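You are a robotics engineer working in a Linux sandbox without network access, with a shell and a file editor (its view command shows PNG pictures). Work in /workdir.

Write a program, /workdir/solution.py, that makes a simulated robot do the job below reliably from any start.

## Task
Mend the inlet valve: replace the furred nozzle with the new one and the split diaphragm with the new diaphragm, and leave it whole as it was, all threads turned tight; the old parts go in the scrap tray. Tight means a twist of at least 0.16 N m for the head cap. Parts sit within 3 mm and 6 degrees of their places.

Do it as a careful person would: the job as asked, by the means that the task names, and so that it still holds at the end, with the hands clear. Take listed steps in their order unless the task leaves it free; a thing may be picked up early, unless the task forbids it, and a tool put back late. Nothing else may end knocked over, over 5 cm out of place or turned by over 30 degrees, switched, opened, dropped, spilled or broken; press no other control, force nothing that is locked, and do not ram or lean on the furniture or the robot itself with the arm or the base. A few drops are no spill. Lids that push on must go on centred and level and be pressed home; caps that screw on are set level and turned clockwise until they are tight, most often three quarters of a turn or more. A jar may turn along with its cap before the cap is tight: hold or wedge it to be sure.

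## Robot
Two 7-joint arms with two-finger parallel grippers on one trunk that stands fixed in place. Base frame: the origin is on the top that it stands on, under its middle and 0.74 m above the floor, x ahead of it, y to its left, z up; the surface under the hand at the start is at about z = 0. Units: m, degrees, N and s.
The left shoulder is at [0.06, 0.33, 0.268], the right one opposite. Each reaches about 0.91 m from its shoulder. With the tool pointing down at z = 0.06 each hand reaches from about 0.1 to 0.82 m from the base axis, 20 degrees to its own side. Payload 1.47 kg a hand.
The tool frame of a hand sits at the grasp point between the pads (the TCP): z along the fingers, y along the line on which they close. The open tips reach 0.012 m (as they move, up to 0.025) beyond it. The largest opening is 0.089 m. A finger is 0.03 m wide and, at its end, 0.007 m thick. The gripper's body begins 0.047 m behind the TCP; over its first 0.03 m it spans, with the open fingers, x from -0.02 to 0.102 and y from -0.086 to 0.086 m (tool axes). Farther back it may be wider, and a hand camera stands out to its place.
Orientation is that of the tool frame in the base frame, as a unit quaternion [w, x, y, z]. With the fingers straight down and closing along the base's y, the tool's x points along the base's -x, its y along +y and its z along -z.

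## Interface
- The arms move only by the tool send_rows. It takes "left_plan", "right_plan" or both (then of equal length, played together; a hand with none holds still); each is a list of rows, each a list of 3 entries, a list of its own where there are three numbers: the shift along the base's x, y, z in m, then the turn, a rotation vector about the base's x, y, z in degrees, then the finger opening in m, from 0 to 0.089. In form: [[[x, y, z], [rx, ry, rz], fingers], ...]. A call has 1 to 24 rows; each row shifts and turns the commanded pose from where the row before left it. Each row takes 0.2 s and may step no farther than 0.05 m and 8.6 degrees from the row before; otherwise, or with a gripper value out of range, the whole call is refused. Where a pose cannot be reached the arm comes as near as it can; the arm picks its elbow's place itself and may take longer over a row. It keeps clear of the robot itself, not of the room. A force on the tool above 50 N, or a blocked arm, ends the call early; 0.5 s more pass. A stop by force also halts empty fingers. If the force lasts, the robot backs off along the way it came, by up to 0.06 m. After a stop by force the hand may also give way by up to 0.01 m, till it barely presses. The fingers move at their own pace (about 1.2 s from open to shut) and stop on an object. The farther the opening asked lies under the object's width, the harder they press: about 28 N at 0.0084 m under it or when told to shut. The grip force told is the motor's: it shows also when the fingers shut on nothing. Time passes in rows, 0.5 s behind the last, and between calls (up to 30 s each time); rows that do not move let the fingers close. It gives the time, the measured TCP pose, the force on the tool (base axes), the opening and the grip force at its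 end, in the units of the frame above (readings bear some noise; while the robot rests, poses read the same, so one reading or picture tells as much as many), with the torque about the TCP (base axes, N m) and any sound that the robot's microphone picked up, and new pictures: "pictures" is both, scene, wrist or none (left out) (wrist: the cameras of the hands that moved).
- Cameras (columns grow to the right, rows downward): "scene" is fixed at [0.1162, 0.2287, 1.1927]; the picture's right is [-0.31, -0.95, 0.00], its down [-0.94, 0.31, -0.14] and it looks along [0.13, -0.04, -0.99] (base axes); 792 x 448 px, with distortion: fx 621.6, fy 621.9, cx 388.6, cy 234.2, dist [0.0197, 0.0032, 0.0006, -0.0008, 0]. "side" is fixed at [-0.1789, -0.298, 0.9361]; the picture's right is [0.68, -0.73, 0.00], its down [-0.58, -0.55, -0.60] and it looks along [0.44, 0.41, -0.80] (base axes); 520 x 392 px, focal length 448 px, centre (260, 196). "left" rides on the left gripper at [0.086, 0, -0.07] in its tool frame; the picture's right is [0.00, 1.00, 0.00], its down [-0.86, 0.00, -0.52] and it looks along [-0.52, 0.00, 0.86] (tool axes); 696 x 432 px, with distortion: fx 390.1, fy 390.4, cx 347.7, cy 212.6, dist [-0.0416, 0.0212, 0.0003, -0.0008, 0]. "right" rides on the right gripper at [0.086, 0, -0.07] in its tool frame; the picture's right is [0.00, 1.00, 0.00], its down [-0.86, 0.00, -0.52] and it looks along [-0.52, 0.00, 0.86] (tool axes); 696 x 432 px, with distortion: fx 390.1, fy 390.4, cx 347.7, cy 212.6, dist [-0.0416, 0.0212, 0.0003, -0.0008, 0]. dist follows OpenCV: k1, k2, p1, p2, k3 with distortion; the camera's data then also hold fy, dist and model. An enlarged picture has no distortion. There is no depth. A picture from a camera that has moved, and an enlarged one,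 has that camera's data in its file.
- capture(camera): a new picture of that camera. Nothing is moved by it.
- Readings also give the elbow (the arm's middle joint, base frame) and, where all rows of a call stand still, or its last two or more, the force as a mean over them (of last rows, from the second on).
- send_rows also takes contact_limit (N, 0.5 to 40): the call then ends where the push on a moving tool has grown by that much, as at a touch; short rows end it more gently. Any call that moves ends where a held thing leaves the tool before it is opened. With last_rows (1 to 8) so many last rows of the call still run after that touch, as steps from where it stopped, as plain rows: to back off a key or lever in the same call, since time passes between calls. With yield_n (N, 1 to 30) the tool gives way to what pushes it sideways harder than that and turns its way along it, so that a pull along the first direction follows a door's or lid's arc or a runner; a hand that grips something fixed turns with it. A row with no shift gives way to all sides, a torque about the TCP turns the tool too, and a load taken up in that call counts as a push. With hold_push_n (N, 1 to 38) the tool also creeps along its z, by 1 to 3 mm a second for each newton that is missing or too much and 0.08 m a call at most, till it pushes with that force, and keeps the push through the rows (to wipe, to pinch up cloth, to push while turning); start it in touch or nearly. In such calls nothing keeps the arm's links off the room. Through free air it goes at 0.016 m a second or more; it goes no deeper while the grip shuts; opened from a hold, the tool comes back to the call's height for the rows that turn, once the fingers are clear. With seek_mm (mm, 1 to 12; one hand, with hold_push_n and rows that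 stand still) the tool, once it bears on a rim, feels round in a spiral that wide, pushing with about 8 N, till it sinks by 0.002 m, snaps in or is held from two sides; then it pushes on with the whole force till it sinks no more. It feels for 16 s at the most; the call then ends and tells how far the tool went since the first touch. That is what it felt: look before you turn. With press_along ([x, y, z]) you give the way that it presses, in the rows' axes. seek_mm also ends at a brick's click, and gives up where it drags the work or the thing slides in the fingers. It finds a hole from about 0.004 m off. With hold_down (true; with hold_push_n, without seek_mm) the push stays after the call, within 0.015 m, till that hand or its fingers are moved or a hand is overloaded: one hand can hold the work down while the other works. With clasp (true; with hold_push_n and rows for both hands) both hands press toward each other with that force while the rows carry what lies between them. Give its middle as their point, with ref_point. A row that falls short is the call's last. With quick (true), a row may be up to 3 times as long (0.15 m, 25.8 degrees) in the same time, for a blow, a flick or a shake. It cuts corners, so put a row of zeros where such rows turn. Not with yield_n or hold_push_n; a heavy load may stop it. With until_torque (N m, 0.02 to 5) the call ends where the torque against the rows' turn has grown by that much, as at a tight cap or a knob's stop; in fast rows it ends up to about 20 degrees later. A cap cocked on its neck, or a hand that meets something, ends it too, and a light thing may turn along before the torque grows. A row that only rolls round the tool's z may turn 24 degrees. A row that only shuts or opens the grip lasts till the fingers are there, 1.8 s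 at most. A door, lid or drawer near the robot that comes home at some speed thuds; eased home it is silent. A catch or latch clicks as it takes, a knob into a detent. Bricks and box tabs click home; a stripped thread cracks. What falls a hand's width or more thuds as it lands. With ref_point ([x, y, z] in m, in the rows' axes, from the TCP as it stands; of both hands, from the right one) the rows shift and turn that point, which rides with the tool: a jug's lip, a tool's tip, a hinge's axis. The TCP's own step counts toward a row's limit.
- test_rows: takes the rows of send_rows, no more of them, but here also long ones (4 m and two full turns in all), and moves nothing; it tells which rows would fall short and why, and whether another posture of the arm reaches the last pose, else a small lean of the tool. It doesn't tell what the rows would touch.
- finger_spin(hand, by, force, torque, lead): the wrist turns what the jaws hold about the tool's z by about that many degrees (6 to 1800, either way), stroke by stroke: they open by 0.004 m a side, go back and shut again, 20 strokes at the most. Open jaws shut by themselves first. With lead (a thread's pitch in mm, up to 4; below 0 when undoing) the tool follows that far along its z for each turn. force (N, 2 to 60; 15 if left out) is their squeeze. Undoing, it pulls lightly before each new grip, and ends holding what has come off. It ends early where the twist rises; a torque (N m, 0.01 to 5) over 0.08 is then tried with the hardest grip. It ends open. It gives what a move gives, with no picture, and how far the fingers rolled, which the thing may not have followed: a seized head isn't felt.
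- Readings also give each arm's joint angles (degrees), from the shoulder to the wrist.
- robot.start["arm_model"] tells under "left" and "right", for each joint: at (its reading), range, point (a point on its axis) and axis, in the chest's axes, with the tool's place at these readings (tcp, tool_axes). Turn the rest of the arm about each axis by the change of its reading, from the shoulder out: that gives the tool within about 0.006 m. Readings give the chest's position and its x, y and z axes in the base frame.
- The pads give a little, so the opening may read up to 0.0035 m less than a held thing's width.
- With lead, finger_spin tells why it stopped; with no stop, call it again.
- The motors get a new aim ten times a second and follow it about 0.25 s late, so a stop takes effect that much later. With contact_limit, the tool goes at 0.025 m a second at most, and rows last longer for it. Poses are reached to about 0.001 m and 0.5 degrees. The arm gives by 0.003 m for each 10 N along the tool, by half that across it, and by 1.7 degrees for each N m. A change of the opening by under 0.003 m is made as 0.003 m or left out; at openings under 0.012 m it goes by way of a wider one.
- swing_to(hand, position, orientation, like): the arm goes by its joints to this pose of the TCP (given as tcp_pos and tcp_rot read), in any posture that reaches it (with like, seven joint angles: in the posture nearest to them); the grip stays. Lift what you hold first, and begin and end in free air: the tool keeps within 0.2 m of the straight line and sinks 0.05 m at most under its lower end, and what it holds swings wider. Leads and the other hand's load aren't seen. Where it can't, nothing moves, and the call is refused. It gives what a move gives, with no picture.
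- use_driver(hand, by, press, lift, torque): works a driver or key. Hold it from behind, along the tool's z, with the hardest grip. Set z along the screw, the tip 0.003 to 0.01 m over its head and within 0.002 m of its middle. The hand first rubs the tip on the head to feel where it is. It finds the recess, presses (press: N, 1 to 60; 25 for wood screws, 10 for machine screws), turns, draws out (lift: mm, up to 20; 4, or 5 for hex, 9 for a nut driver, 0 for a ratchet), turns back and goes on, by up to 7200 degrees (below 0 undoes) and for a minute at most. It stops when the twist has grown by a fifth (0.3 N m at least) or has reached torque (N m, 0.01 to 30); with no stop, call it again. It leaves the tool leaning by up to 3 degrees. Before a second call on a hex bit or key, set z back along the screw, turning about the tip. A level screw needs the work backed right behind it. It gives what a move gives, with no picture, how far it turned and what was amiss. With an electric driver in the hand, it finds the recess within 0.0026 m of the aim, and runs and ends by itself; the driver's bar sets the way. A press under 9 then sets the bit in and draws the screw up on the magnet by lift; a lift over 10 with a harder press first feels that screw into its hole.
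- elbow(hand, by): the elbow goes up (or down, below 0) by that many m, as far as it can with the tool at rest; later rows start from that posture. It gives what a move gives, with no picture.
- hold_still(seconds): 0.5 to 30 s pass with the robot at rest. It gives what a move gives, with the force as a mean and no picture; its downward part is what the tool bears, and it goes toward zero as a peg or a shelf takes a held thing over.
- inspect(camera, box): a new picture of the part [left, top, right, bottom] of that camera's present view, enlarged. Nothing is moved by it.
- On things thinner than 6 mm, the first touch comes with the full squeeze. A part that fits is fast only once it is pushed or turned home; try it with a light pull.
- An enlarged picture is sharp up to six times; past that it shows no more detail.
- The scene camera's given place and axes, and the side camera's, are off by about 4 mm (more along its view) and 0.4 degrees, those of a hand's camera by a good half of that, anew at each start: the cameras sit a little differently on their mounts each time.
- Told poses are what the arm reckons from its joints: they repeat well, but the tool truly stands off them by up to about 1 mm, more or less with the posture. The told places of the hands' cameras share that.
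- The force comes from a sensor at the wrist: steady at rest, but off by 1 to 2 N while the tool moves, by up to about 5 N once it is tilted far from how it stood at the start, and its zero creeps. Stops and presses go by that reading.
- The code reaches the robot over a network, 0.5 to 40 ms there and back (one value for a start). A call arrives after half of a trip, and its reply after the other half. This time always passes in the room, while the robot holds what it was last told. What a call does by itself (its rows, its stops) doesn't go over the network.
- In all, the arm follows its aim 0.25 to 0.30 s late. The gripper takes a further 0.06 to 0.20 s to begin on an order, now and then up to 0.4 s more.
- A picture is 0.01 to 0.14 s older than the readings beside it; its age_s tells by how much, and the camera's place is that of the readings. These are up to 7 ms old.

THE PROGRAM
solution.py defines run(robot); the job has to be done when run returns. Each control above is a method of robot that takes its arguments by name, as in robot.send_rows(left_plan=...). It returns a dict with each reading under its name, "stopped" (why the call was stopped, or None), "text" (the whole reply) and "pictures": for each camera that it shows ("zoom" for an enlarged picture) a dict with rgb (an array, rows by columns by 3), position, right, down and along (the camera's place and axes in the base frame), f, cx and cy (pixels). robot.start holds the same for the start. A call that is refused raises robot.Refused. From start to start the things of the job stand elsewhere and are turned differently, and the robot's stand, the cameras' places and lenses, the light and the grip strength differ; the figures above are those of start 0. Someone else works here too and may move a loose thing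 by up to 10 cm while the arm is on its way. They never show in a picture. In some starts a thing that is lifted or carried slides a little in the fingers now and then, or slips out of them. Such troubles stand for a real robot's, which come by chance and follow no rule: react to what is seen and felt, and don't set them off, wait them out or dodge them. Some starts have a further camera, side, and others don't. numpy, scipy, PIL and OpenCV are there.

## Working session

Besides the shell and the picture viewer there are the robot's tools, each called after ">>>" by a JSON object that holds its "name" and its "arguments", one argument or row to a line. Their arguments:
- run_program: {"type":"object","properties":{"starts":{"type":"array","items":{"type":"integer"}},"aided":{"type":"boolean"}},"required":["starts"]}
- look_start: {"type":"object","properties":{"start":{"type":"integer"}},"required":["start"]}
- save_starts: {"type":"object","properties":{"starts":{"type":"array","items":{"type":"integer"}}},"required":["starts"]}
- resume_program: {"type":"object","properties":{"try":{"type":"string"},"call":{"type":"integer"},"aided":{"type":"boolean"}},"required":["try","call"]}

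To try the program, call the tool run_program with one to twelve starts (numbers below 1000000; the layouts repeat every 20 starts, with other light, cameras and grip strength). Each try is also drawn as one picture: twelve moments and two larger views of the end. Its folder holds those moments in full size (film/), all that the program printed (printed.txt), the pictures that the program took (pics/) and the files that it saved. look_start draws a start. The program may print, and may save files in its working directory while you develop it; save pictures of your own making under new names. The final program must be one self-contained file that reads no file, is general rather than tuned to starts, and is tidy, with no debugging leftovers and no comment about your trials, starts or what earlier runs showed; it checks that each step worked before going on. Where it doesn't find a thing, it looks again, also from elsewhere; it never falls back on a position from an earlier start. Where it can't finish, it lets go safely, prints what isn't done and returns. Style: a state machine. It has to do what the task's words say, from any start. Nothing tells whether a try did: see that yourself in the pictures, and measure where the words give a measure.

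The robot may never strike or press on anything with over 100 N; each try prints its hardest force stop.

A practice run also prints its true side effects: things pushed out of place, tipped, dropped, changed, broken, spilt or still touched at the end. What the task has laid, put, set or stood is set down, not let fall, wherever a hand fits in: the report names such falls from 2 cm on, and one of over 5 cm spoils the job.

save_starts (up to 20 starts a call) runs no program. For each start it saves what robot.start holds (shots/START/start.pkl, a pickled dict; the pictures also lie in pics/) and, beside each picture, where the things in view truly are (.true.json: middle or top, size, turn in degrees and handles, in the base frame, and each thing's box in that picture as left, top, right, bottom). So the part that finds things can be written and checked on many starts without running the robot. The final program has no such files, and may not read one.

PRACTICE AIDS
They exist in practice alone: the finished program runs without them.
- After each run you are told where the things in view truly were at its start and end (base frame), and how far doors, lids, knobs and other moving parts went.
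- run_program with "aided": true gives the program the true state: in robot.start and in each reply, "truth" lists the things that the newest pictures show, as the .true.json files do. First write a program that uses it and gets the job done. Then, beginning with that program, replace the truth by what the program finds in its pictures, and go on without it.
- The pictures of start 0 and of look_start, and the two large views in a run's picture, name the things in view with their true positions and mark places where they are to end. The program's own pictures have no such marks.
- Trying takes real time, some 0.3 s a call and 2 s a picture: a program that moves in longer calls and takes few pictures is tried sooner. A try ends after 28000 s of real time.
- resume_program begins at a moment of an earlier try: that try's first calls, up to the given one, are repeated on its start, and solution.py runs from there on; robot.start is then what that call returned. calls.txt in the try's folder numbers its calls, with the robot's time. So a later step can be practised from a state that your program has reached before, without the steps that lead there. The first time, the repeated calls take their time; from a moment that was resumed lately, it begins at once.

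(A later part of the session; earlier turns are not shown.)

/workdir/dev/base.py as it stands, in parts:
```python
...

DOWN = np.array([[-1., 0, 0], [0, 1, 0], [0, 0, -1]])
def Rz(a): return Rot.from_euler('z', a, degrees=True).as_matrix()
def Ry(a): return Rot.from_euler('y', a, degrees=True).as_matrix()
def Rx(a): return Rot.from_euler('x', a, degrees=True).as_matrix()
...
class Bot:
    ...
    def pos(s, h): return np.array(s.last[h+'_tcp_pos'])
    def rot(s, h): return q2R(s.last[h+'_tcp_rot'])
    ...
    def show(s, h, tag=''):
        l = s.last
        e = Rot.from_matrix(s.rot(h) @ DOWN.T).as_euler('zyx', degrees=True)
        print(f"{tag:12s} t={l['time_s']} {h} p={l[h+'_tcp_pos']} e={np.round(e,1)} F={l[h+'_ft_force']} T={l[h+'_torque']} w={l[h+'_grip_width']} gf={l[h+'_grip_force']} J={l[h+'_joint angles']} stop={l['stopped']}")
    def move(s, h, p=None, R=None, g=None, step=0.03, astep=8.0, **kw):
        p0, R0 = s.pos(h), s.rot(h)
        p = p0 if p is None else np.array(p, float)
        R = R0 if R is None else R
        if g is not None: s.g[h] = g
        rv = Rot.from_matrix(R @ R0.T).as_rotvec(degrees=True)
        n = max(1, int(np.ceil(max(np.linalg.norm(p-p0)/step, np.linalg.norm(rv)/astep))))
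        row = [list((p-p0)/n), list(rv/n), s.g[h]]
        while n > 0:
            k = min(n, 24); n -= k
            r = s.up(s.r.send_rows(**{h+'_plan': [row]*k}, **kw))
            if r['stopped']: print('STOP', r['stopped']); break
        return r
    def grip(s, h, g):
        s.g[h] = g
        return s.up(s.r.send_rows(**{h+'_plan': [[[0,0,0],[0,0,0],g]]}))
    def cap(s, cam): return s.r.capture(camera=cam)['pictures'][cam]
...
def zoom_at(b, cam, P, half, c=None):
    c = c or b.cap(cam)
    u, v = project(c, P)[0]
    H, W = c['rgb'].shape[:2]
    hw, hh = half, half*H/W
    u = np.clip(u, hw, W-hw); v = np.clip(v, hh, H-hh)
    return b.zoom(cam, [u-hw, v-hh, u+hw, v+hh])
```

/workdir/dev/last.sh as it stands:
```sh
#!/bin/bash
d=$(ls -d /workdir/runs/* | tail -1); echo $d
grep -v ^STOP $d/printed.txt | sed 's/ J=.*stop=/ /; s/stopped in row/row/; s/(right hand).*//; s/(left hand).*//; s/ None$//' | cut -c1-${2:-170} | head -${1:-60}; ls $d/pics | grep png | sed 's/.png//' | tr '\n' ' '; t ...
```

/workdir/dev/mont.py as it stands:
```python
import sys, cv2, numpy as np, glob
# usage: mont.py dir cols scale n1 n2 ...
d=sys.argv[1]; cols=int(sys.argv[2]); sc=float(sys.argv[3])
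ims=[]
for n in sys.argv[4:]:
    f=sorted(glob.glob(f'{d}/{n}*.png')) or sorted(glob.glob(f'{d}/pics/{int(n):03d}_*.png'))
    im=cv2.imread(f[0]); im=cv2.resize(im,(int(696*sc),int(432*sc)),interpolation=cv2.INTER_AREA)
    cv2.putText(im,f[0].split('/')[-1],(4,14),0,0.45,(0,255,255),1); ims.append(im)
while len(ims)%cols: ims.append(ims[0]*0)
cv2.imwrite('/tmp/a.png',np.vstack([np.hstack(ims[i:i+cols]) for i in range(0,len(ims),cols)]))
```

```bash
cd /workdir; python3 - <<'EOF'
s=open('dev/base.py').read()
s=s.replace("""        s.n = 0
""","""        s.cmd = {h: (s.pos(h), s.rot(h)) for h in ('left', 'right')}
        for h in ('left', 'right'):
            if robot.start[h+'_grip_force'] < 1: s.g[h] = min(0.089, robot.start[h+'_grip_width'])
    def sync(s, h): s.cmd[h] = (s.pos(h), s.rot(h))
""")
s=s.replace("p0, R0 = s.pos(h), s.rot(h)","p0, R0 = s.cmd[h]")
s=s.replace("""print('STOP', r['stopped']); break
        return r""","""print('STOP', r['stopped']); s.sync(h); return r
        s.cmd[h] = (p, R)
        return r""")
s=s.replace("""e={np.round(e,1)} F""","""d={np.round((s.pos(h)-s.cmd[h][0])*1000,1).tolist()} e={np.round(e,1).tolist()} F""")
s+='''
def tp(robot, h, *names):
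    r = robot.capture(camera=h)
    for x in r['truth']:
        if not names or x['name'] in names: print('   T', x['name'], x.get('centre'), x['size'], x['yaw'], x.get('tilt'), x.get('foot_top_z'))
    return r['pictures'][h]
'''
open('dev/base.py','w').write(s)
EOF
cat > dev/e4.py <<'EOF'
def run(robot):
    b = Bot(robot); h='right'
    z=0.154
    b.move(h, [0.33,0.175,0.22], Rz(-135)@DOWN, g=0.066)
    b.move(h, [0.33,0.175,z], Rz(-135)@DOWN); b.show(h)
    for k in range(16):
        b.grip(h,0.04)
        b.move(h,[0.33,0.175,z+0.0007],Rz(-45)@DOWN); b.show(h,'turn')
        z+=0.0007
        f0=b.last[h+'_ft_force'][2]
        tp(robot,h,'head cap')
        b.move(h,[0.33,0.175,z+0.003],Rz(-45)@DOWN); b.show(h,'pull')
        if b.last[h+'_ft_force'][2]>f0-2 and k>1: print('free'); break
        b.move(h,[0.33,0.175,z],Rz(-45)@DOWN)
        b.grip(h,0.062)
        b.move(h,[0.33,0.175,z],Rz(-135)@DOWN)
    b.move(h,[0.33,0.175,z+0.02],step=0.003); b.show(h,'lift')
    b.move(h,[0.33,0.175,z+0.07],Rz(-90)@DOWN); b.show(h,'lift')
    tp(robot,h)
    b.move(h,[0.22,0.09,z+0.07])
    b.move(h,[0.22,0.09,0.055])
    b.move(h,[0.22,0.09,0.03],step=0.001,contact_limit=2); b.show(h,'cap down')
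    b.grip(h,0.066)
    b.move(h,[0.22,0.09,0.22])
    b.move(h,[0.33,0.175,0.22],DOWN)
    c=tp(robot,h); zoom_at(b,h,[0.33,0.175,0.135],70,c)
    b.move(h,[0.27,0.175,0.15],Ry(-40)@DOWN)
    c=b.cap(h); zoom_at(b,h,[0.33,0.175,0.135],100,c)
    b.move(h,[0.33,0.175,0.22],DOWN)
EOF
cat dev/base.py dev/e4.py > solution.py
```

```text
(no output)
```

>>> {"name": "resume_program", "arguments": {
  "try": "runs/004_start0",
  "call": 58,
  "aided": true
}}

```text
start 0: the program ran to its end; ended at 250 s after 126 calls; force stops 0; side effects: none; picture: runs/006_start0/film.png
truly, at the start (base frame, m): new nozzle middle [0.488, 0.216, 0.014], turned -126.0 degrees; new diaphragm middle [0.261, 0.242, 0.007], turned 151.0 degrees; float arm middle [0.33, 0.077, 0.147], turned -90.0 degrees; pivot pin middle [0.327, 0.115, 0.177], turned -90.0 degrees; head cap middle [0.33, 0.175, 0.141], turned -90.0 degrees; scrap tray top [0.253, -0.18, 0.004], turned -87.0 degrees
truly, at the end (base frame, m): new nozzle middle [0.488, 0.216, 0.014], turned -126.0 degrees; seat ring middle [0.33, 0.175, 0.133], turned -90.0 degrees; new diaphragm middle [0.261, 0.242, 0.007], turned 151.0 degrees; float arm middle [0.45, -0.051, 0.037], turned -90.0 degrees; pivot pin middle [0.224, -0.001, 0.007], turned -90.0 degrees; head cap middle [0.22, 0.091, 0.029], turned -134.0 degrees; split diaphragm middle [0.33, 0.175, 0.148], turned -90.0 degrees; scrap tray top [0.253, -0.18, 0.004], turned -87.0 degrees; spares block middle [0.267, 0.379, 0.009], turned -100.0 degrees; leaflet middle [0.519, 0.473, 0.133], turned -89.0 degrees; scrap tray middle [0.253, -0.18, 0.015], turned -87.0 degrees
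7.5, 66.1, -61.5] stop=None
lift         t=234.1 right p=[0.3301, 0.1753, 0.2415] d=[0.1, 0.3, 6.3] e=[-90.0, 0.2, -0.0] F=[0.7, 0.2, -0.5] T=[-0.04, 0.12, 0.01] w=0.0509 gf=28.4 J=[35.7, 22.5, 32.3, 89.0, -12.3, 72.2, -20.2] stop=None
   T new nozzle [0.488, 0.216, 0.014] [0.016, 0.016, 0.027] -126.0 0 [0.0, 0.027]
   T seat ring [0.33, 0.175, 0.133] [0.039, 0.039, 0.022] -90.0 0 [0.122, 0.144]
   T new diaphragm [0.261, 0.242, 0.007] [0.032, 0.032, 0.013] 151.0 0 [0.0, 0.013]
   T float arm [0.45, -0.051, 0.037] [0.208, 0.054, 0.074] -90.0 0 [0.0, 0.074]
   T pivot pin [0.224, -0.001, 0.007] [0.013, 0.013, 0.042] -90.0 90 [-0.001, 0.015]
   T head cap [0.33, 0.175, 0.221] [0.051, 0.051, 0.058] -135.0 0 [0.192, 0.251]
   T split diaphragm [0.33, 0.175, 0.148] [0.032, 0.032, 0.013] -90.0 0 [0.141, 0.154]
   T scrap tray None [0.144, 0.104] -87.0 None None
   T spares block [0.267, 0.379, 0.009] [0.11, 0.06, 0.018] -100.0 0 [0.0, 0.018]
   T leaflet [0.519, 0.473, 0.133] [0.42, 0.193, 0.265] -89.0 0 [0.0, 0.265]
   T scrap tray [0.253, -0.18, 0.015] [0.15, 0.11, 0.03] -87.0 0 [0.0, 0.03]
STOP stopped in row 14 (right hand): the force on the tool changed by as much as was asked; the commanded pose now lies on the row's line, as far along as the tool got
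cap down     t=241.1 right p=[0.2196, 0.0904, 0.0501] d=[0.0, 0.0, 0.0] e=[-89.8, 0.1, 0.1] F=[0.6, 0.0, 0.2] T=[0.0, 0.08, 0.02] w=0.0509 gf=27.6 J=[36.0, 16.4, 32.6, 132.5, -15.5, 34.6, -9.8] stop=stopped in row 14 (right hand): the force on the tool changed by as much as was asked; the commanded pose now lies on the row's line, as far along as the tool got
   T new nozzle [0.488, 0.216, 0.014] [0.016, 0.016, 0.027] -126.0 0 [0.0, 0.027]
   T seat ring [0.33, 0.175, 0.133] [0.039, 0.039, 0.022] -90.0 0 [0.122, 0.144]
   T new diaphragm [0.261, 0.242, 0.007] [0.032, 0.032, 0.013] 151.0 0 [0.0, 0.013]
   T float arm [0.45, -0.051, 0.037] [0.208, 0.054, 0.074] -90.0 0 [0.0, 0.074]
   T pivot pin [0.224, -0.001, 0.007] [0.013, 0.013, 0.042] -90.0 90 [-0.001, 0.015]
   T head cap [0.22, 0.091, 0.029] [0.051, 0.051, 0.058] -134.0 0 [0.0, 0.059]
   T split diaphragm [0.33, 0.175, 0.148] [0.032, 0.032, 0.013] -90.0 0 [0.141, 0.154]
   T scrap tray None [0.144, 0.104] -87.0 None None
   T spares block [0.267, 0.379, 0.009] [0.11, 0.06, 0.018] -100.0 0 [0.0, 0.018]
   T leaflet [0.519, 0.473, 0.133] [0.42, 0.193, 0.265] -89.0 0 [0.0, 0.265]
   T scrap tray [0.253, -0.18, 0.015] [0.15, 0.11, 0.03] -87.0 0 [0.0, 0.03]
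```

```bash
cd /workdir; dev/last.sh 40
```

```text
/workdir/runs/006_start0
             t=71.0 right p=[0.33, 0.1754, 0.1537] d=[0.0, 0.4, -0.3] e=[-135.0, 0.0, 0.1] F=[0.1, 0.0, 0.3] T=[0.0, 0.01, 0.01] w=0.066 gf=0.1
turn         t=75.3 right p=[0.3298, 0.1748, 0.1541] d=[-0.2, -0.2, -0.6] e=[-45.1, 0.2, -0.2] F=[0.2, -0.3, 0.3] T=[-0.03, 0.02, 0.02] w=0.0509 gf=26.4
   T head cap [0.33, 0.175, 0.142] [0.051, 0.051, 0.058] 0.0 0 [0.113, 0.171]
pull         t=76.1 right p=[0.3298, 0.1747, 0.1541] d=[-0.2, -0.3, -3.6] e=[-45.2, 0.2, -0.2] F=[1.3, 2.7, -5.7] T=[0.02, -0.01, 0.04] w=0.0509 gf=26.3
turn         t=85.3 right p=[0.3298, 0.1749, 0.1552] d=[-0.2, -0.1, -0.2] e=[-45.0, -0.0, -0.3] F=[0.4, -0.7, 0.6] T=[-0.03, 0.01, 0.03] w=0.0509 gf=27.5
   T head cap [0.33, 0.175, 0.143] [0.051, 0.051, 0.058] 90.0 0 [0.113, 0.172]
pull         t=86.0 right p=[0.3297, 0.1748, 0.1552] d=[-0.3, -0.2, -3.2] e=[-45.0, 0.0, -0.1] F=[1.5, 2.4, -5.3] T=[0.04, -0.04, 0.06] w=0.0509 gf=28.2
turn         t=96.2 right p=[0.3295, 0.175, 0.1561] d=[-0.5, 0.0, -0.0] e=[-45.0, 0.2, -0.2] F=[0.9, 1.0, -3.5] T=[0.02, 0.03, 0.06] w=0.0509 gf=27.6
   T head cap [0.33, 0.175, 0.143] [0.051, 0.051, 0.058] 180.0 0 [0.114, 0.173]
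pull         t=96.9 right p=[0.3295, 0.175, 0.1562] d=[-0.5, 0.0, -2.9] e=[-45.0, 0.2, -0.2] F=[1.9, 3.6, -9.3] T=[0.1, -0.02, 0.06] w=0.0509 gf=28.1
turn         t=107.1 right p=[0.3299, 0.1749, 0.1575] d=[-0.1, -0.1, 0.7] e=[-45.0, 0.1, -0.2] F=[-0.6, -1.7, -1.5] T=[-0.02, -0.01, -0.02] w=0.0509 gf=28.1
   T head cap [0.33, 0.175, 0.144] [0.051, 0.051, 0.058] -90.0 0 [0.115, 0.173]
pull         t=107.9 right p=[0.3298, 0.1748, 0.1575] d=[-0.2, -0.2, -2.3] e=[-45.0, 0.0, -0.1] F=[0.8, 1.7, -7.1] T=[0.02, -0.04, 0.03] w=0.0509 gf=27.7
turn         t=117.5 right p=[0.3297, 0.1749, 0.1594] d=[-0.3, -0.1, 1.9] e=[-45.0, 0.3, -0.1] F=[1.0, -0.1, 0.7] T=[-0.03, 0.06, 0.04] w=0.0509 gf=27.9
   T head cap [0.33, 0.175, 0.145] [0.051, 0.051, 0.058] 0.0 0 [0.115, 0.174]
pull         t=118.2 right p=[0.3297, 0.1748, 0.1594] d=[-0.3, -0.2, -1.1] e=[-45.0, 0.3, -0.1] F=[1.9, 2.9, -5.3] T=[0.02, 0.0, 0.06] w=0.0509 gf=27.9
turn         t=127.2 right p=[0.3299, 0.1748, 0.1604] d=[-0.1, -0.2, 2.2] e=[-44.9, 0.2, -0.2] F=[-0.4, -3.1, 1.6] T=[0.06, 0.02, -0.02] w=0.0509 gf=27.7
   T head cap [0.33, 0.175, 0.145] [0.051, 0.051, 0.058] 90.0 0 [0.116, 0.175]
pull         t=128.0 right p=[0.3299, 0.1747, 0.1605] d=[-0.1, -0.3, -0.7] e=[-44.9, 0.3, -0.1] F=[1.8, 2.4, -5.3] T=[0.05, -0.02, 0.05] w=0.0509 gf=27.4
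turn         t=137.1 right p=[0.3296, 0.1749, 0.1615] d=[-0.4, -0.1, 2.6] e=[-45.0, 0.2, -0.2] F=[0.5, 0.2, 0.2] T=[-0.05, 0.07, 0.02] w=0.0509 gf=28.0
   T head cap [0.33, 0.175, 0.146] [0.051, 0.051, 0.058] 180.0 0 [0.117, 0.175]
pull         t=137.9 right p=[0.3296, 0.1749, 0.1615] d=[-0.4, -0.1, -0.4] e=[-45.0, 0.2, -0.2] F=[1.7, 2.9, -5.6] T=[0.04, 0.04, 0.05] w=0.0509 gf=27.8
turn         t=147.8 right p=[0.33, 0.1746, 0.1624] d=[0.0, -0.4, 2.8] e=[-44.9, 0.2, -0.2] F=[0.7, 0.8, -1.2] T=[-0.06, 0.02, 0.05] w=0.0509 gf=27.9
   T head cap [0.33, 0.175, 0.146] [0.051, 0.051, 0.058] -90.0 0 [0.117, 0.176]
pull         t=148.6 right p=[0.33, 0.1746, 0.1624] d=[0.0, -0.4, -0.2] e=[-45.0, 0.2, -0.2] F=[1.9, 3.5, -6.4] T=[0.03, -0.01, 0.05] w=0.0509 gf=27.4
turn         t=158.6 right p=[0.3298, 0.175, 0.1641] d=[-0.2, 0.0, 3.8] e=[-44.9, 0.1, -0.3] F=[0.8, -0.3, 0.4] T=[-0.06, 0.07, 0.01] w=0.0509 gf=27.8
   T head cap [0.33, 0.175, 0.147] [0.051, 0.051, 0.058] 0.0 0 [0.118, 0.176]
pull         t=159.3 right p=[0.3298, 0.1749, 0.1641] d=[-0.2, -0.1, 0.8] e=[-44.9, 0.2, -0.2] F=[1.8, 2.6, -5.3] T=[0.04, 0.0, 0.05] w=0.0509 gf=27.5
turn         t=168.3 right p=[0.33, 0.1748, 0.1652] d=[0.0, -0.2, 4.2] e=[-45.1, 0.2, -0.2] F=[0.6, -0.3, 0.2] T=[-0.04, 0.07, 0.02] w=0.0509 gf=27.9
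   T head cap [0.33, 0.175, 0.148] [0.051, 0.051, 0.058] 90.0 0 [0.118, 0.177]
pull         t=169.1 right p=[0.33, 0.1748, 0.1652] d=[0.0, -0.2, 1.2] e=[-45.2, 0.2, -0.2] F=[1.8, 2.7, -5.4] T=[0.03, 0.03, 0.05] w=0.0509 gf=27.2
turn         t=178.2 right p=[0.3297, 0.1749, 0.1665] d=[-0.3, -0.1, 4.8] e=[-45.0, 0.1, -0.1] F=[0.8, 0.7, 0.1] T=[-0.17, 0.18, 0.01] w=0.0509 gf=27.9
   T head cap [0.33, 0.175, 0.148] [0.051, 0.051, 0.058] 180.0 0 [0.119, 0.178]
pull         t=179.0 right p=[0.3297, 0.1748, 0.1665] d=[-0.3, -0.2, 1.8] e=[-45.0, 0.1, -0.1] F=[2.1, 3.6, -5.2] T=[-0.09, 0.16, 0.04] w=0.0509 gf=27.5
turn         t=188.2 right p=[0.3297, 0.1749, 0.1677] d=[-0.3, -0.1, 5.3] e=[-45.0, 0.2, -0.2] F=[0.8, -0.1, 0.2] T=[-0.04, 0.12, 0.02] w=0.0509 gf=27.7
   T head cap [0.33, 0.175, 0.149] [0.051, 0.051, 0.058] -90.0 0 [0.12, 0.178]
pull         t=188.9 right p=[0.3297, 0.1749, 0.1677] d=[-0.3, -0.1, 2.3] e=[-45.0, 0.2, -0.2] F=[2.1, 2.7, -5.4] T=[0.03, 0.09, 0.05] w=0.0509 gf=27.3
turn         t=197.9 right p=[0.3296, 0.1751, 0.1689] d=[-0.4, 0.1, 5.8] e=[-45.2, 0.1, -0.1] F=[1.2, 0.3, 0.3] T=[-0.17, 0.19, 0.02] w=0.0509 gf=27.7
   T head cap [0.33, 0.175, 0.15] [0.051, 0.051, 0.058] 0.0 0 [0.12, 0.179]
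pull         t=198.7 right p=[0.3296, 0.1751, 0.1689] d=[-0.4, 0.1, 2.8] e=[-45.2, 0.1, -0.1] F=[2.7, 3.2, -4.9] T=[-0.07, 0.19, 0.05] w=0.0509 gf=27.8
077_right 086_right 095_right 103_right 112_right 120_right 129_right 137_right 145_right 153_right 161_right 169_right 176_right 184_right 192_right 200_right 205_right 213_right 214_zoom 216_right 217_zoom 184 250.3 s send_rows
```

```bash
cd /workdir; dev/last.sh 52 | tail -13 | head -11; python3 dev/mont.py runs/006_start0 2 1 205 213 214 217
```

```text
turn         t=207.9 right p=[0.3298, 0.1747, 0.1702] d=[-0.2, -0.3, 6.4] e=[-45.0, 0.3, -0.0] F=[1.7, -0.2, 0.1] T=[-0.21, 0.21, -0.02] w=0.0509 gf=27.8
   T head cap [0.33, 0.175, 0.15] [0.051, 0.051, 0.058] 90.0 0 [0.121, 0.18]
pull         t=208.7 right p=[0.3298, 0.1747, 0.1702] d=[-0.2, -0.3, 3.4] e=[-45.0, 0.2, -0.2] F=[1.1, -0.6, -5.8] T=[-0.12, 0.18, 0.04] w=0.0509 gf=28.0
turn         t=219.1 right p=[0.33, 0.1749, 0.1712] d=[0.0, -0.1, 6.7] e=[-45.0, 0.2, -0.2] F=[-0.4, -3.2, 1.2] T=[-0.01, 0.09, -0.02] w=0.0509 gf=27.6
   T head cap [0.33, 0.175, 0.151] [0.051, 0.051, 0.058] -180.0 0 [0.122, 0.18]
pull         t=219.9 right p=[0.33, 0.1748, 0.1712] d=[0.0, -0.2, 3.7] e=[-45.0, 0.0, -0.1] F=[1.5, 2.2, -6.6] T=[0.04, 0.03, 0.05] w=0.0509 gf=27.7
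turn         t=229.9 right p=[0.3298, 0.1752, 0.1731] d=[-0.2, 0.2, 7.9] e=[-45.1, 0.1, -0.3] F=[0.5, -0.1, -0.4] T=[0.01, 0.08, 0.01] w=0.0509 gf=27.9
   T head cap [0.33, 0.175, 0.153] [0.051, 0.051, 0.058] -90.0 0 [0.123, 0.182]
pull         t=230.6 right p=[0.3298, 0.175, 0.1752] d=[-0.2, 0.0, 7.0] e=[-45.3, 0.1, -0.3] F=[0.5, 0.2, -0.5] T=[-0.01, 0.08, 0.01] w=0.0509 gf=28.1
free
lift         t=232.4 right p=[0.3299, 0.175, 0.1923] d=[-0.1, 0.0, 7.1] e=[-45.3, 0.1, -0.3] F=[0.4, -0.1, -0.4] T=[0.0, 0.07, 0.03] w=0.0509 gf=27.2
```

View /tmp/a.png

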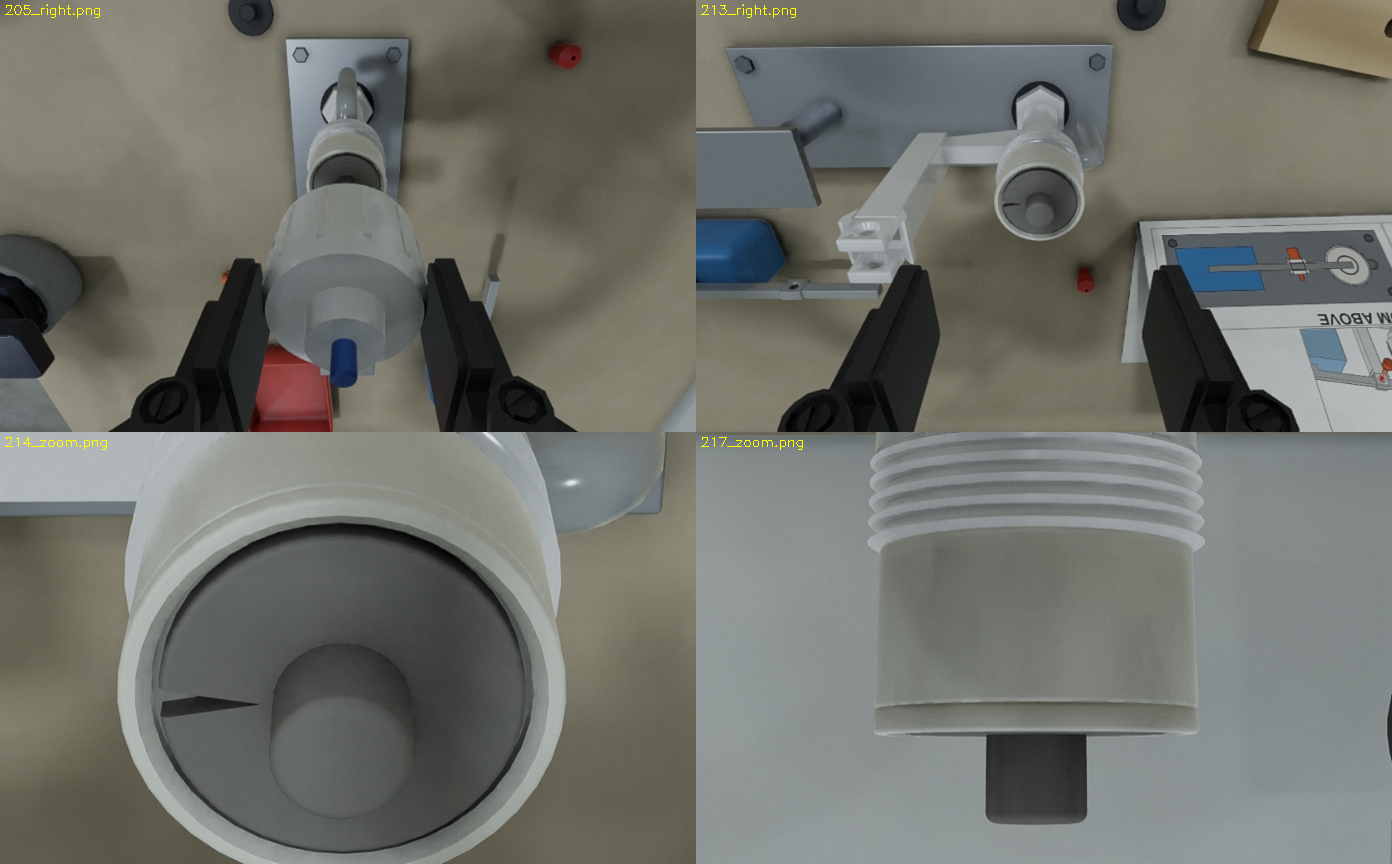

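```bash
cd /workdir; python3 - <<'EOF'
s=open('dev/base.py').read()
s=s.replace("DOWN = np","""_log = open('log.txt', 'w', buffering=1)
_print = print
def print(*a): _print(*a, file=_log)
DOWN = np""",1)
open('dev/base.py','w').write(s)
EOF
sed -i 's#\$d/printed.txt#$d/log.txt#' dev/last.sh
cat > dev/e5.py <<'EOF'
def run(robot):
    b = Bot(robot); h='right'
    A=[0.33,0.175]
    b.move(h,A+[0.19],DOWN,g=0.028)
    b.move(h,A+[0.171]); b.show(h)
    b.grip(h,0.004); b.show(h,'grip dia')
    b.move(h,A+[0.178],step=0.002); b.show(h,'lift')
    b.move(h,A+[0.22]); b.show(h,'lift')
    c=tp(robot,h,'split diaphragm','seat ring'); zoom_at(b,h,A+[0.14],70,c)
    b.move(h,[0.253,-0.18,0.22])
    b.move(h,[0.253,-0.18,0.05])
    b.move(h,[0.253,-0.18,0.025],step=0.001,contact_limit=2); b.show(h,'in tray')
    b.grip(h,0.028)
    b.move(h,[0.253,-0.18,0.22]); tp(robot,h,'split diaphragm')
    b.move(h,A+[0.22],Rz(-90)@DOWN,g=0.054)
    b.move(h,A+[0.153]); b.show(h)
    b.grip(h,0.03); b.show(h,'grip ring')
    b.move(h,A+[0.16],step=0.002); b.show(h,'lift')
    b.move(h,A+[0.22]); b.show(h,'lift')
    c=tp(robot,h,'furred nozzle','seat ring')
    b.move(h,[0.42,0.15,0.22]); 
    b.move(h,[0.42,0.15,0.045]); 
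    b.move(h,[0.42,0.15,0.02],step=0.001,contact_limit=2); b.show(h,'ring down')
    b.grip(h,0.054)
    b.move(h,[0.42,0.15,0.06]); 
    c=tp(robot,h,'seat ring'); zoom_at(b,h,[0.42,0.15,0.015],110,c)
    b.move(h,[0.42,0.09,0.06]); 
    c=b.cap(h); zoom_at(b,h,[0.42,0.15,0.015],110,c)
    b.move(h,[0.42,0.15,0.22]); 
    b.move(h,A+[0.22],DOWN)
    c=tp(robot,h); zoom_at(b,h,[0.33,0.175,0.125],70,c)
    b.move(h,[0.27,0.175,0.15],Ry(-40)@DOWN)
    c=b.cap(h); zoom_at(b,h,[0.33,0.175,0.128],100,c)
    b.move(h,A+[0.22],DOWN,g=0.03)
    b.move(h,A+[0.155]); b.show(h)
    b.grip(h,0.004); b.show(h,'grip noz')
    for dz in (2,4,6,8,12,20):
        b.move(h,A+[0.155+dz*0.001],step=0.002); b.show(h,'lift')
    tp(robot,h,'furred nozzle')
    b.move(h,A+[0.21])
    c=tp(robot,h,'furred nozzle'); zoom_at(b,h,b.pos(h)-[0,0,0.025],100,c)
    b.move(h,[0.36,0.175,0.18])
    c=b.cap(h); zoom_at(b,h,[0.33,0.175,0.122],130,c)
    b.move(h,A+[0.22])
EOF
cat dev/base.py dev/e5.py > solution.py
```

```text
(no output)
```

>>> {"name": "resume_program", "arguments": {
  "try": "runs/006_start0",
  "call": 184,
  "aided": true
}}

```text
start 0: the program ran to its end; ended at 306 s after 53 calls; force stops 0; side effects: iv nozzle old is still touched; picture: runs/007_start0/film.png
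truly, at the start (base frame, m): new nozzle middle [0.488, 0.216, 0.014], turned -126.0 degrees; new diaphragm middle [0.261, 0.242, 0.007], turned 151.0 degrees; float arm middle [0.33, 0.077, 0.147], turned -90.0 degrees; pivot pin middle [0.327, 0.115, 0.177], turned -90.0 degrees; head cap middle [0.33, 0.175, 0.141], turned -90.0 degrees; scrap tray top [0.253, -0.18, 0.004], turned -87.0 degrees
truly, at the end (base frame, m): new nozzle middle [0.488, 0.216, 0.014], turned -126.0 degrees; seat ring middle [0.42, 0.151, 0.011], turned -90.0 degrees; new diaphragm middle [0.261, 0.242, 0.007], turned 151.0 degrees; float arm middle [0.45, -0.051, 0.037], turned -90.0 degrees; pivot pin middle [0.224, -0.001, 0.007], turned -90.0 degrees; head cap middle [0.22, 0.091, 0.029], turned -134.0 degrees; furred nozzle middle [0.33, 0.175, 0.192], turned -90.0 degrees; split diaphragm middle [0.254, -0.18, 0.011], turned -90.0 degrees; scrap tray top [0.253, -0.18, 0.004], turned -87.0 degrees; spares block middle [0.267, 0.379, 0.009], turned -100.0 degrees; leaflet middle [0.519, 0.473, 0.133], turned -89.0 degrees; scrap tray middle [0.253, -0.18, 0.015], turned -87.0 degrees
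```

```bash
cd /workdir; dev/last.sh 50 | grep -v -e leaflet -e 'scrap tray' -e 'spares' -e 'new ' -e 'float' -e pivot
```

```text
/workdir/runs/007_start0
             t=252.0 right p=[0.3298, 0.1749, 0.1713] d=[-0.2, -0.1, 0.3] e=[-0.1, -0.1, -0.0] F=[0.5, 0.0, 0.2] T=[0.01, 0.06, 0.03] w=0.0276 gf=0.0
grip dia     t=253.4 right p=[0.33, 0.1747, 0.1704] d=[0.0, -0.3, -0.6] e=[-0.1, -0.1, -0.0] F=[0.4, 0.2, 0.1] T=[-0.04, 0.07, 0.02] w=0.0103 gf=17.7
lift         t=254.7 right p=[0.3302, 0.1744, 0.1779] d=[0.2, -0.6, -0.1] e=[-0.1, -0.1, -0.0] F=[0.5, 0.1, -0.1] T=[-0.01, 0.1, 0.02] w=0.0103 gf=17.5
lift         t=255.7 right p=[0.3296, 0.1746, 0.2194] d=[-0.4, -0.4, -0.6] e=[-0.1, -0.1, -0.0] F=[0.3, 0.1, 0.0] T=[-0.02, 0.05, 0.02] w=0.0103 gf=16.8
   T seat ring [0.33, 0.175, 0.133] [0.039, 0.039, 0.022] -90.0 0 [0.122, 0.144]
   T split diaphragm [0.33, 0.175, 0.197] [0.032, 0.032, 0.013] -90.0 0 [0.19, 0.203]
in tray      t=264.7 right p=[0.2536, -0.1801, 0.0336] d=[0.0, 0.0, 0.0] e=[0.0, 0.0, 0.1] F=[0.5, 0.6, 0.9] T=[-0.06, 0.07, 0.02] w=0.0103 gf=17.5 row 18 
   T split diaphragm [0.254, -0.18, 0.011] [0.032, 0.032, 0.013] -90.0 0 [0.004, 0.017]
             t=272.2 right p=[0.329, 0.1743, 0.1523] d=[-1.0, -0.7, -0.7] e=[-90.0, 0.0, -0.0] F=[0.3, -0.1, -0.2] T=[0.01, 0.06, 0.02] w=0.0545 gf=0.1
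grip ring    t=274.1 right p=[0.3297, 0.1745, 0.1528] d=[-0.3, -0.5, -0.2] e=[-90.0, 0.2, -0.0] F=[0.5, 0.1, 0.4] T=[-0.01, 0.08, 0.02] w=0.0389 gf=27.5
lift         t=275.5 right p=[0.3299, 0.1745, 0.1601] d=[-0.1, -0.5, 0.1] e=[-90.0, 0.0, -0.0] F=[0.5, 0.2, -0.3] T=[-0.02, 0.08, 0.02] w=0.0389 gf=27.9
lift         t=276.4 right p=[0.329, 0.1742, 0.2191] d=[-1.0, -0.8, -0.9] e=[-90.0, 0.1, -0.1] F=[0.6, -0.3, -0.4] T=[0.01, 0.09, 0.03] w=0.0389 gf=27.7
   T seat ring [0.329, 0.175, 0.199] [0.039, 0.039, 0.022] -90.0 0 [0.188, 0.21]
   T furred nozzle [0.33, 0.175, 0.127] [0.016, 0.016, 0.027] -90.0 0 [0.113, 0.14]
ring down    t=283.4 right p=[0.4198, 0.15, 0.0306] d=[0.0, 0.0, 0.0] e=[-90.0, 0.2, -0.0] F=[0.3, 0.4, 0.6] T=[-0.05, 0.04, 0.02] w=0.0389 gf=27.1 row 17 
   T seat ring [0.42, 0.151, 0.011] [0.039, 0.039, 0.022] -90.0 0 [0.0, 0.022]
   T seat ring [0.42, 0.151, 0.011] [0.039, 0.039, 0.022] -90.0 0 [0.0, 0.022]
   T head cap [0.22, 0.091, 0.029] [0.051, 0.051, 0.058] -134.0 0 [0.0, 0.059]
   T furred nozzle [0.33, 0.175, 0.127] [0.016, 0.016, 0.027] -90.0 0 [0.113, 0.14]
             t=295.6 right p=[0.33, 0.1751, 0.1552] d=[0.0, 0.1, 0.2] e=[0.2, 0.1, 0.1] F=[0.5, 0.0, 0.2] T=[-0.01, 0.07, 0.02] w=0.03 gf=0.1
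grip noz     t=296.9 right p=[0.33, 0.1749, 0.155] d=[0.0, -0.1, 0.0] e=[0.2, 0.1, 0.1] F=[0.3, 0.0, 0.0] T=[0.01, 0.05, 0.01] w=0.0161 gf=27.4
lift         t=297.9 right p=[0.3298, 0.1749, 0.1571] d=[-0.2, -0.1, 0.1] e=[0.2, 0.1, 0.1] F=[0.1, 0.2, 0.0] T=[-0.02, 0.03, 0.01] w=0.0161 gf=27.5
lift         t=298.8 right p=[0.3298, 0.1748, 0.1589] d=[-0.2, -0.2, -0.1] e=[0.2, 0.1, 0.1] F=[0.1, 0.2, -0.2] T=[-0.03, 0.0, 0.02] w=0.0161 gf=28.1
lift         t=299.8 right p=[0.3298, 0.1746, 0.1613] d=[-0.2, -0.4, 0.3] e=[0.2, 0.1, 0.1] F=[0.3, 0.2, -0.1] T=[-0.03, 0.02, 0.0] w=0.0161 gf=27.7
lift         t=300.7 right p=[0.33, 0.1751, 0.1631] d=[0.0, 0.1, 0.1] e=[0.2, 0.1, -0.0] F=[0.1, -0.5, 0.2] T=[-0.08, 0.05, 0.02] w=0.0161 gf=28.1
lift         t=301.9 right p=[0.3299, 0.1751, 0.1676] d=[-0.1, 0.1, 0.6] e=[0.2, 0.1, 0.1] F=[0.2, 0.1, 0.1] T=[-0.02, 0.03, 0.02] w=0.0161 gf=27.8
lift         t=303.2 right p=[0.3299, 0.1754, 0.1753] d=[-0.1, 0.4, 0.3] e=[0.2, 0.1, 0.1] F=[0.5, 0.0, 0.0] T=[0.01, 0.07, 0.02] w=0.0161 gf=28.3
   T furred nozzle [0.33, 0.176, 0.147] [0.016, 0.016, 0.027] -90.0 0 [0.133, 0.161]
   T furred nozzle [0.329, 0.176, 0.182] [0.016, 0.016, 0.027] -90.0 0 [0.168, 0.196]
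225_right 226_zoom 233_right 240_right 246_right 247_zoom 249_right 250_zoom 254_right 255_zoom 257_right 258_zoom 268_right 270_right 271_zoom 273_right 274_zoom 237 306.2 s send_rows
```

```bash
cd /workdir; python3 dev/mont.py runs/007_start0 2 1 225 240 247 250 255 258 270 274
```

```text
(no output)
```

View /tmp/a.png

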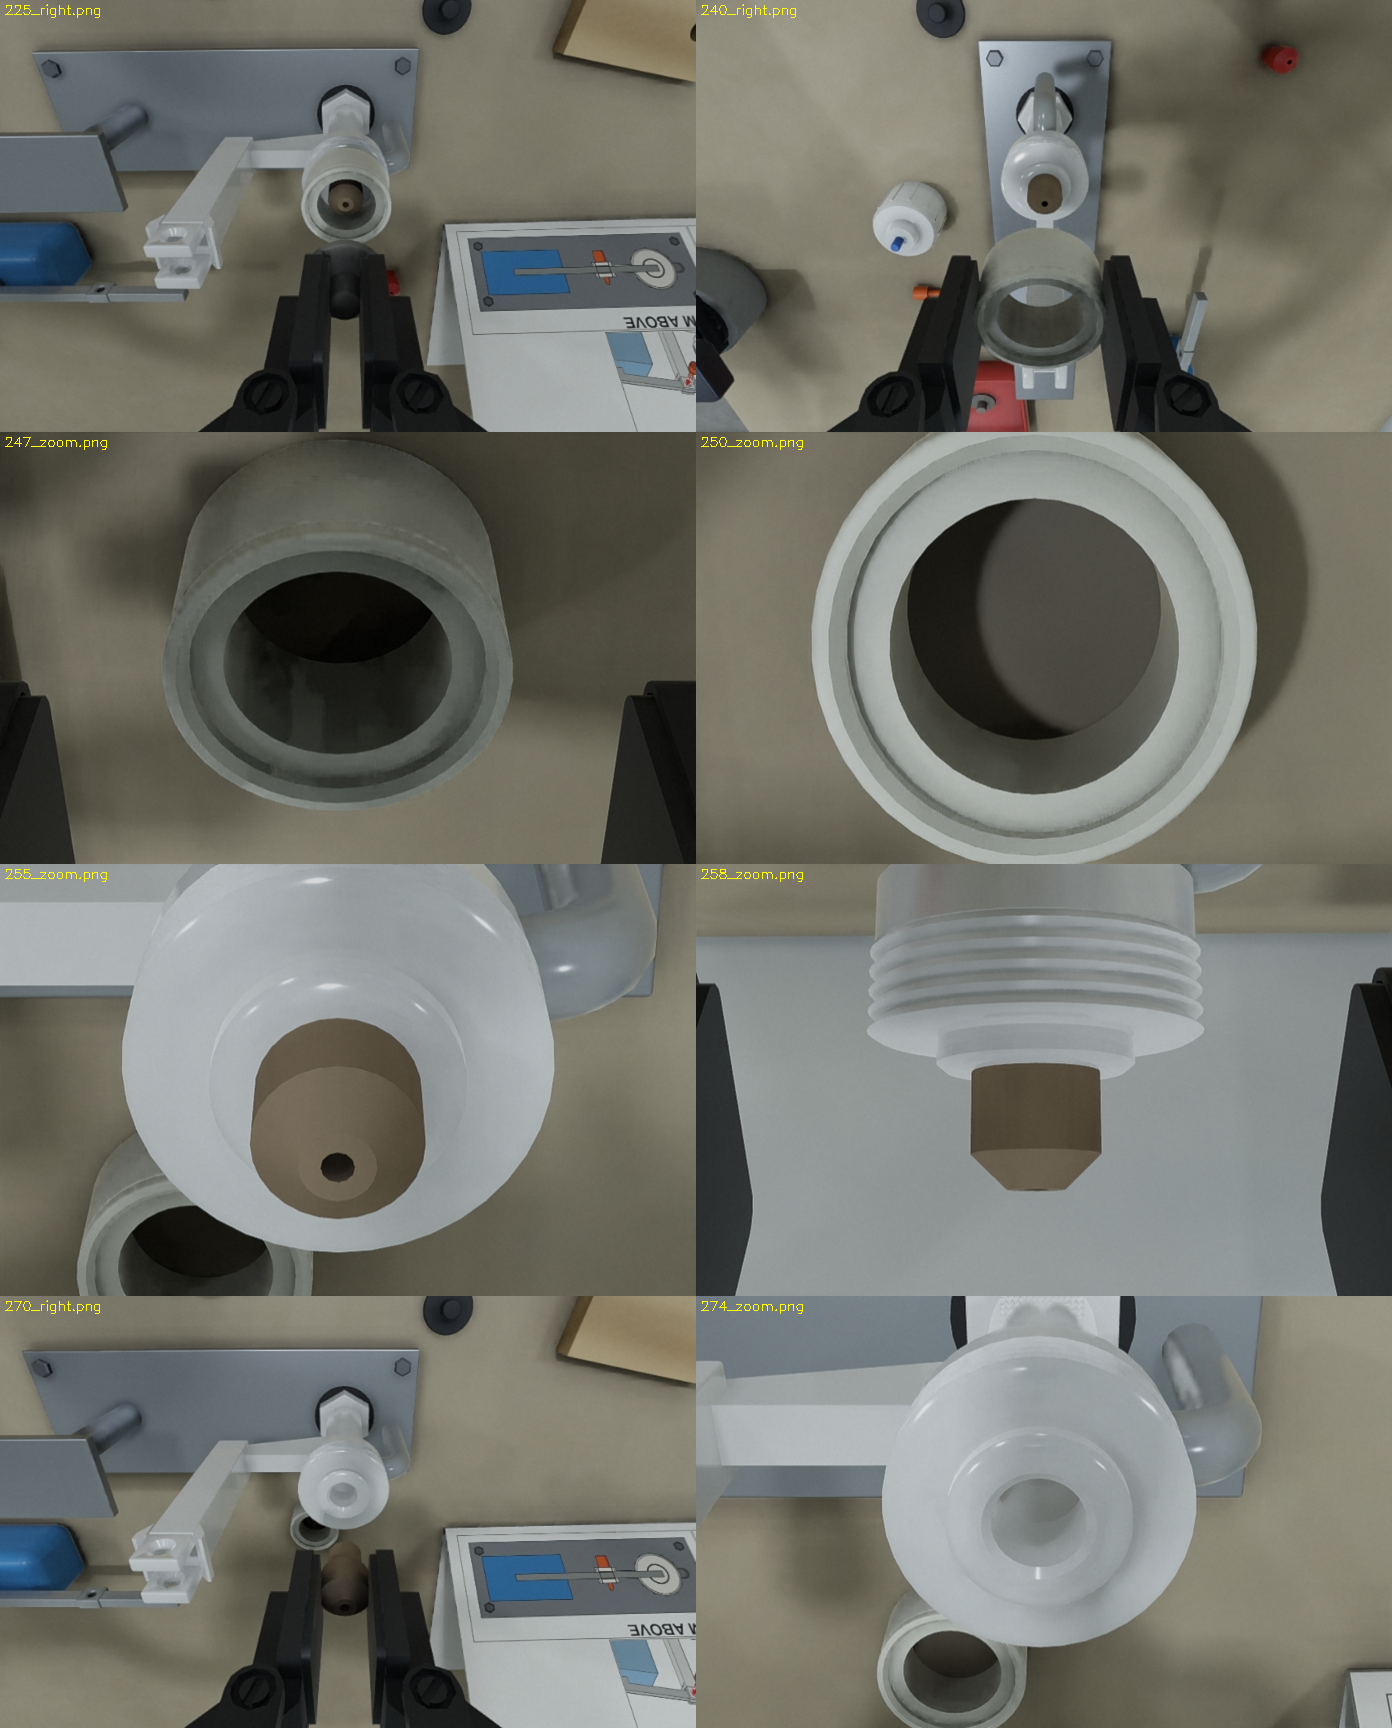

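```bash
cd /workdir; cat > dev/e6.py <<'EOF'
def run(robot):
    b = Bot(robot); h='right'
    A=[0.33,0.175]
    def down(xy,z0,z1,tag,lim=3):
        b.move(h,list(xy)+[z0]); b.move(h,list(xy)+[z1],step=0.001,contact_limit=lim); b.show(h,tag)
    b.move(h,[0.253,-0.14,0.22])
    down([0.253,-0.14],0.055,0.03,'in tray',2)
    b.grip(h,0.03); b.move(h,[0.253,-0.14,0.24])
    R=Rx(20)@Rz(-90)@DOWN
    N=np.array([0.488,0.216,0.018]); zt=R[:,2]
    R=Rz(0)@DOWN
    R=Rx(25)@Rz(90)@DOWN
    print(robot.test_rows(right_plan=[[[0.2,0.3,0],[0,0,0],0.03],[[0,0,0],[0,0,90],0.03],[[0,0,0],[25,0,0],0.03],[[0.03,0.05,-0.2],[0,0,0],0.03]]))
    R=Rx(25)@Rz(-90)@DOWN; zt=R[:,2]
    b.move(h,[0.488,0.10,0.24],R)
    b.move(h,N-0.08*zt,R); b.move(h,N-0.016*zt,R); b.show(h)
    b.grip(h,0.004); b.show(h,'grip noz')
    b.move(h,N-0.016*zt+[0,0,0.01],R);b.move(h,[0.47,0.13,0.24],R)
    c=tp(robot,h,'new nozzle'); zoom_at(b,h,b.pos(h)+0.02*zt,100,c)
    R=Rz(90)@R; zt=R[:,2]
    P=np.array(A+[0.131])-0.016*zt
    b.move(h,P+[0,0,0.08],R); 
    b.move(h,P+[0,0,0.02],R); 
    c=tp(robot,h,'new nozzle')
    down(P[:2]+[0.001,0.0],P[2]+0.016,P[2]-0.004,'noz in')
    tp(robot,h,'new nozzle')
    b.grip(h,0.03); b.move(h,P+[0,0,0.09]); tp(robot,h,'new nozzle')
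    b.move(h,[0.42,0.151,0.24],Rz(-90)@DOWN,g=0.054); b.move(h,[0.42,0.151,0.031]); b.grip(h,0.03)
    b.move(h,[0.42,0.151,0.22]); b.move(h,A+[0.22]); 
    down([0.3315,0.175],0.16,0.148,'ring on'); tp(robot,h,'seat ring')
    b.grip(h,0.054); b.move(h,A+[0.24]); tp(robot,h,'seat ring')
    b.move(h,[0.261,0.242,0.24],Rz(-45)@DOWN,g=0.028); b.move(h,[0.261,0.242,0.0295]); b.grip(h,0.004); b.show(h,'grip dia')
    b.move(h,[0.261,0.242,0.22]); b.move(h,A+[0.22])
    down([0.3315,0.175],0.178,0.166,'dia on'); tp(robot,h,'new diaphragm')
    b.grip(h,0.028); b.move(h,A+[0.24]); tp(robot,h,'new diaphragm')
    b.move(h,[0.22,0.091,0.24],Rz(-45)@DOWN,g=0.066); b.move(h,[0.22,0.091,0.046]); b.grip(h,0.04); b.show(h,'grip cap')
    b.move(h,[0.22,0.091,0.24]); b.move(h,A+[0.24])
    down([0.331,0.175],0.195,0.16,'cap on',4); tp(robot,h,'head cap')
    z=b.pos(h)[2]
    for k in range(22):
        r=b.move(h,A+[z-0.0006],Rz(-135)@DOWN,until_torque=0.25); b.show(h,'turn'); z-=0.0006
        tp(robot,h,'head cap')
        if r['stopped']: print(r['text'][-400:]); break
        b.grip(h,0.062); b.move(h,A+[z],Rz(-45)@DOWN); b.grip(h,0.04)
EOF
cat dev/base.py dev/e6.py > solution.py
```

```text
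(no output)
```

>>> {"name": "resume_program", "arguments": {
  "try": "runs/007_start0",
  "call": 237,
  "aided": true
}}

```text
start 0: the program ran to its end; ended at 522 s after 131 calls; force stops 0; side effects: iv cap is still touched; picture: runs/008_start0/film.png
truly, at the start (base frame, m): new nozzle middle [0.488, 0.216, 0.014], turned -126.0 degrees; new diaphragm middle [0.261, 0.242, 0.007], turned 151.0 degrees; float arm middle [0.33, 0.077, 0.147], turned -90.0 degrees; pivot pin middle [0.327, 0.115, 0.177], turned -90.0 degrees; head cap middle [0.33, 0.175, 0.141], turned -90.0 degrees; scrap tray top [0.253, -0.18, 0.004], turned -87.0 degrees
truly, at the end (base frame, m): new nozzle middle [0.33, 0.175, 0.127], turned -32.0 degrees; new diaphragm middle [0.331, 0.175, 0.148], turned 151.0 degrees; float arm middle [0.45, -0.051, 0.037], turned -90.0 degrees; pivot pin middle [0.224, -0.001, 0.007], turned -90.0 degrees; head cap middle [0.33, 0.175, 0.142], turned -124.0 degrees; furred nozzle middle [0.251, -0.138, 0.018], turned -91.0 degrees; split diaphragm middle [0.254, -0.18, 0.011], turned -90.0 degrees; scrap tray top [0.253, -0.18, 0.004], turned -87.0 degrees; spares block middle [0.267, 0.379, 0.009], turned -100.0 degrees; leaflet middle [0.519, 0.473, 0.133], turned -89.0 degrees; scrap tray middle [0.253, -0.18, 0.015], turned -87.0 degrees
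```

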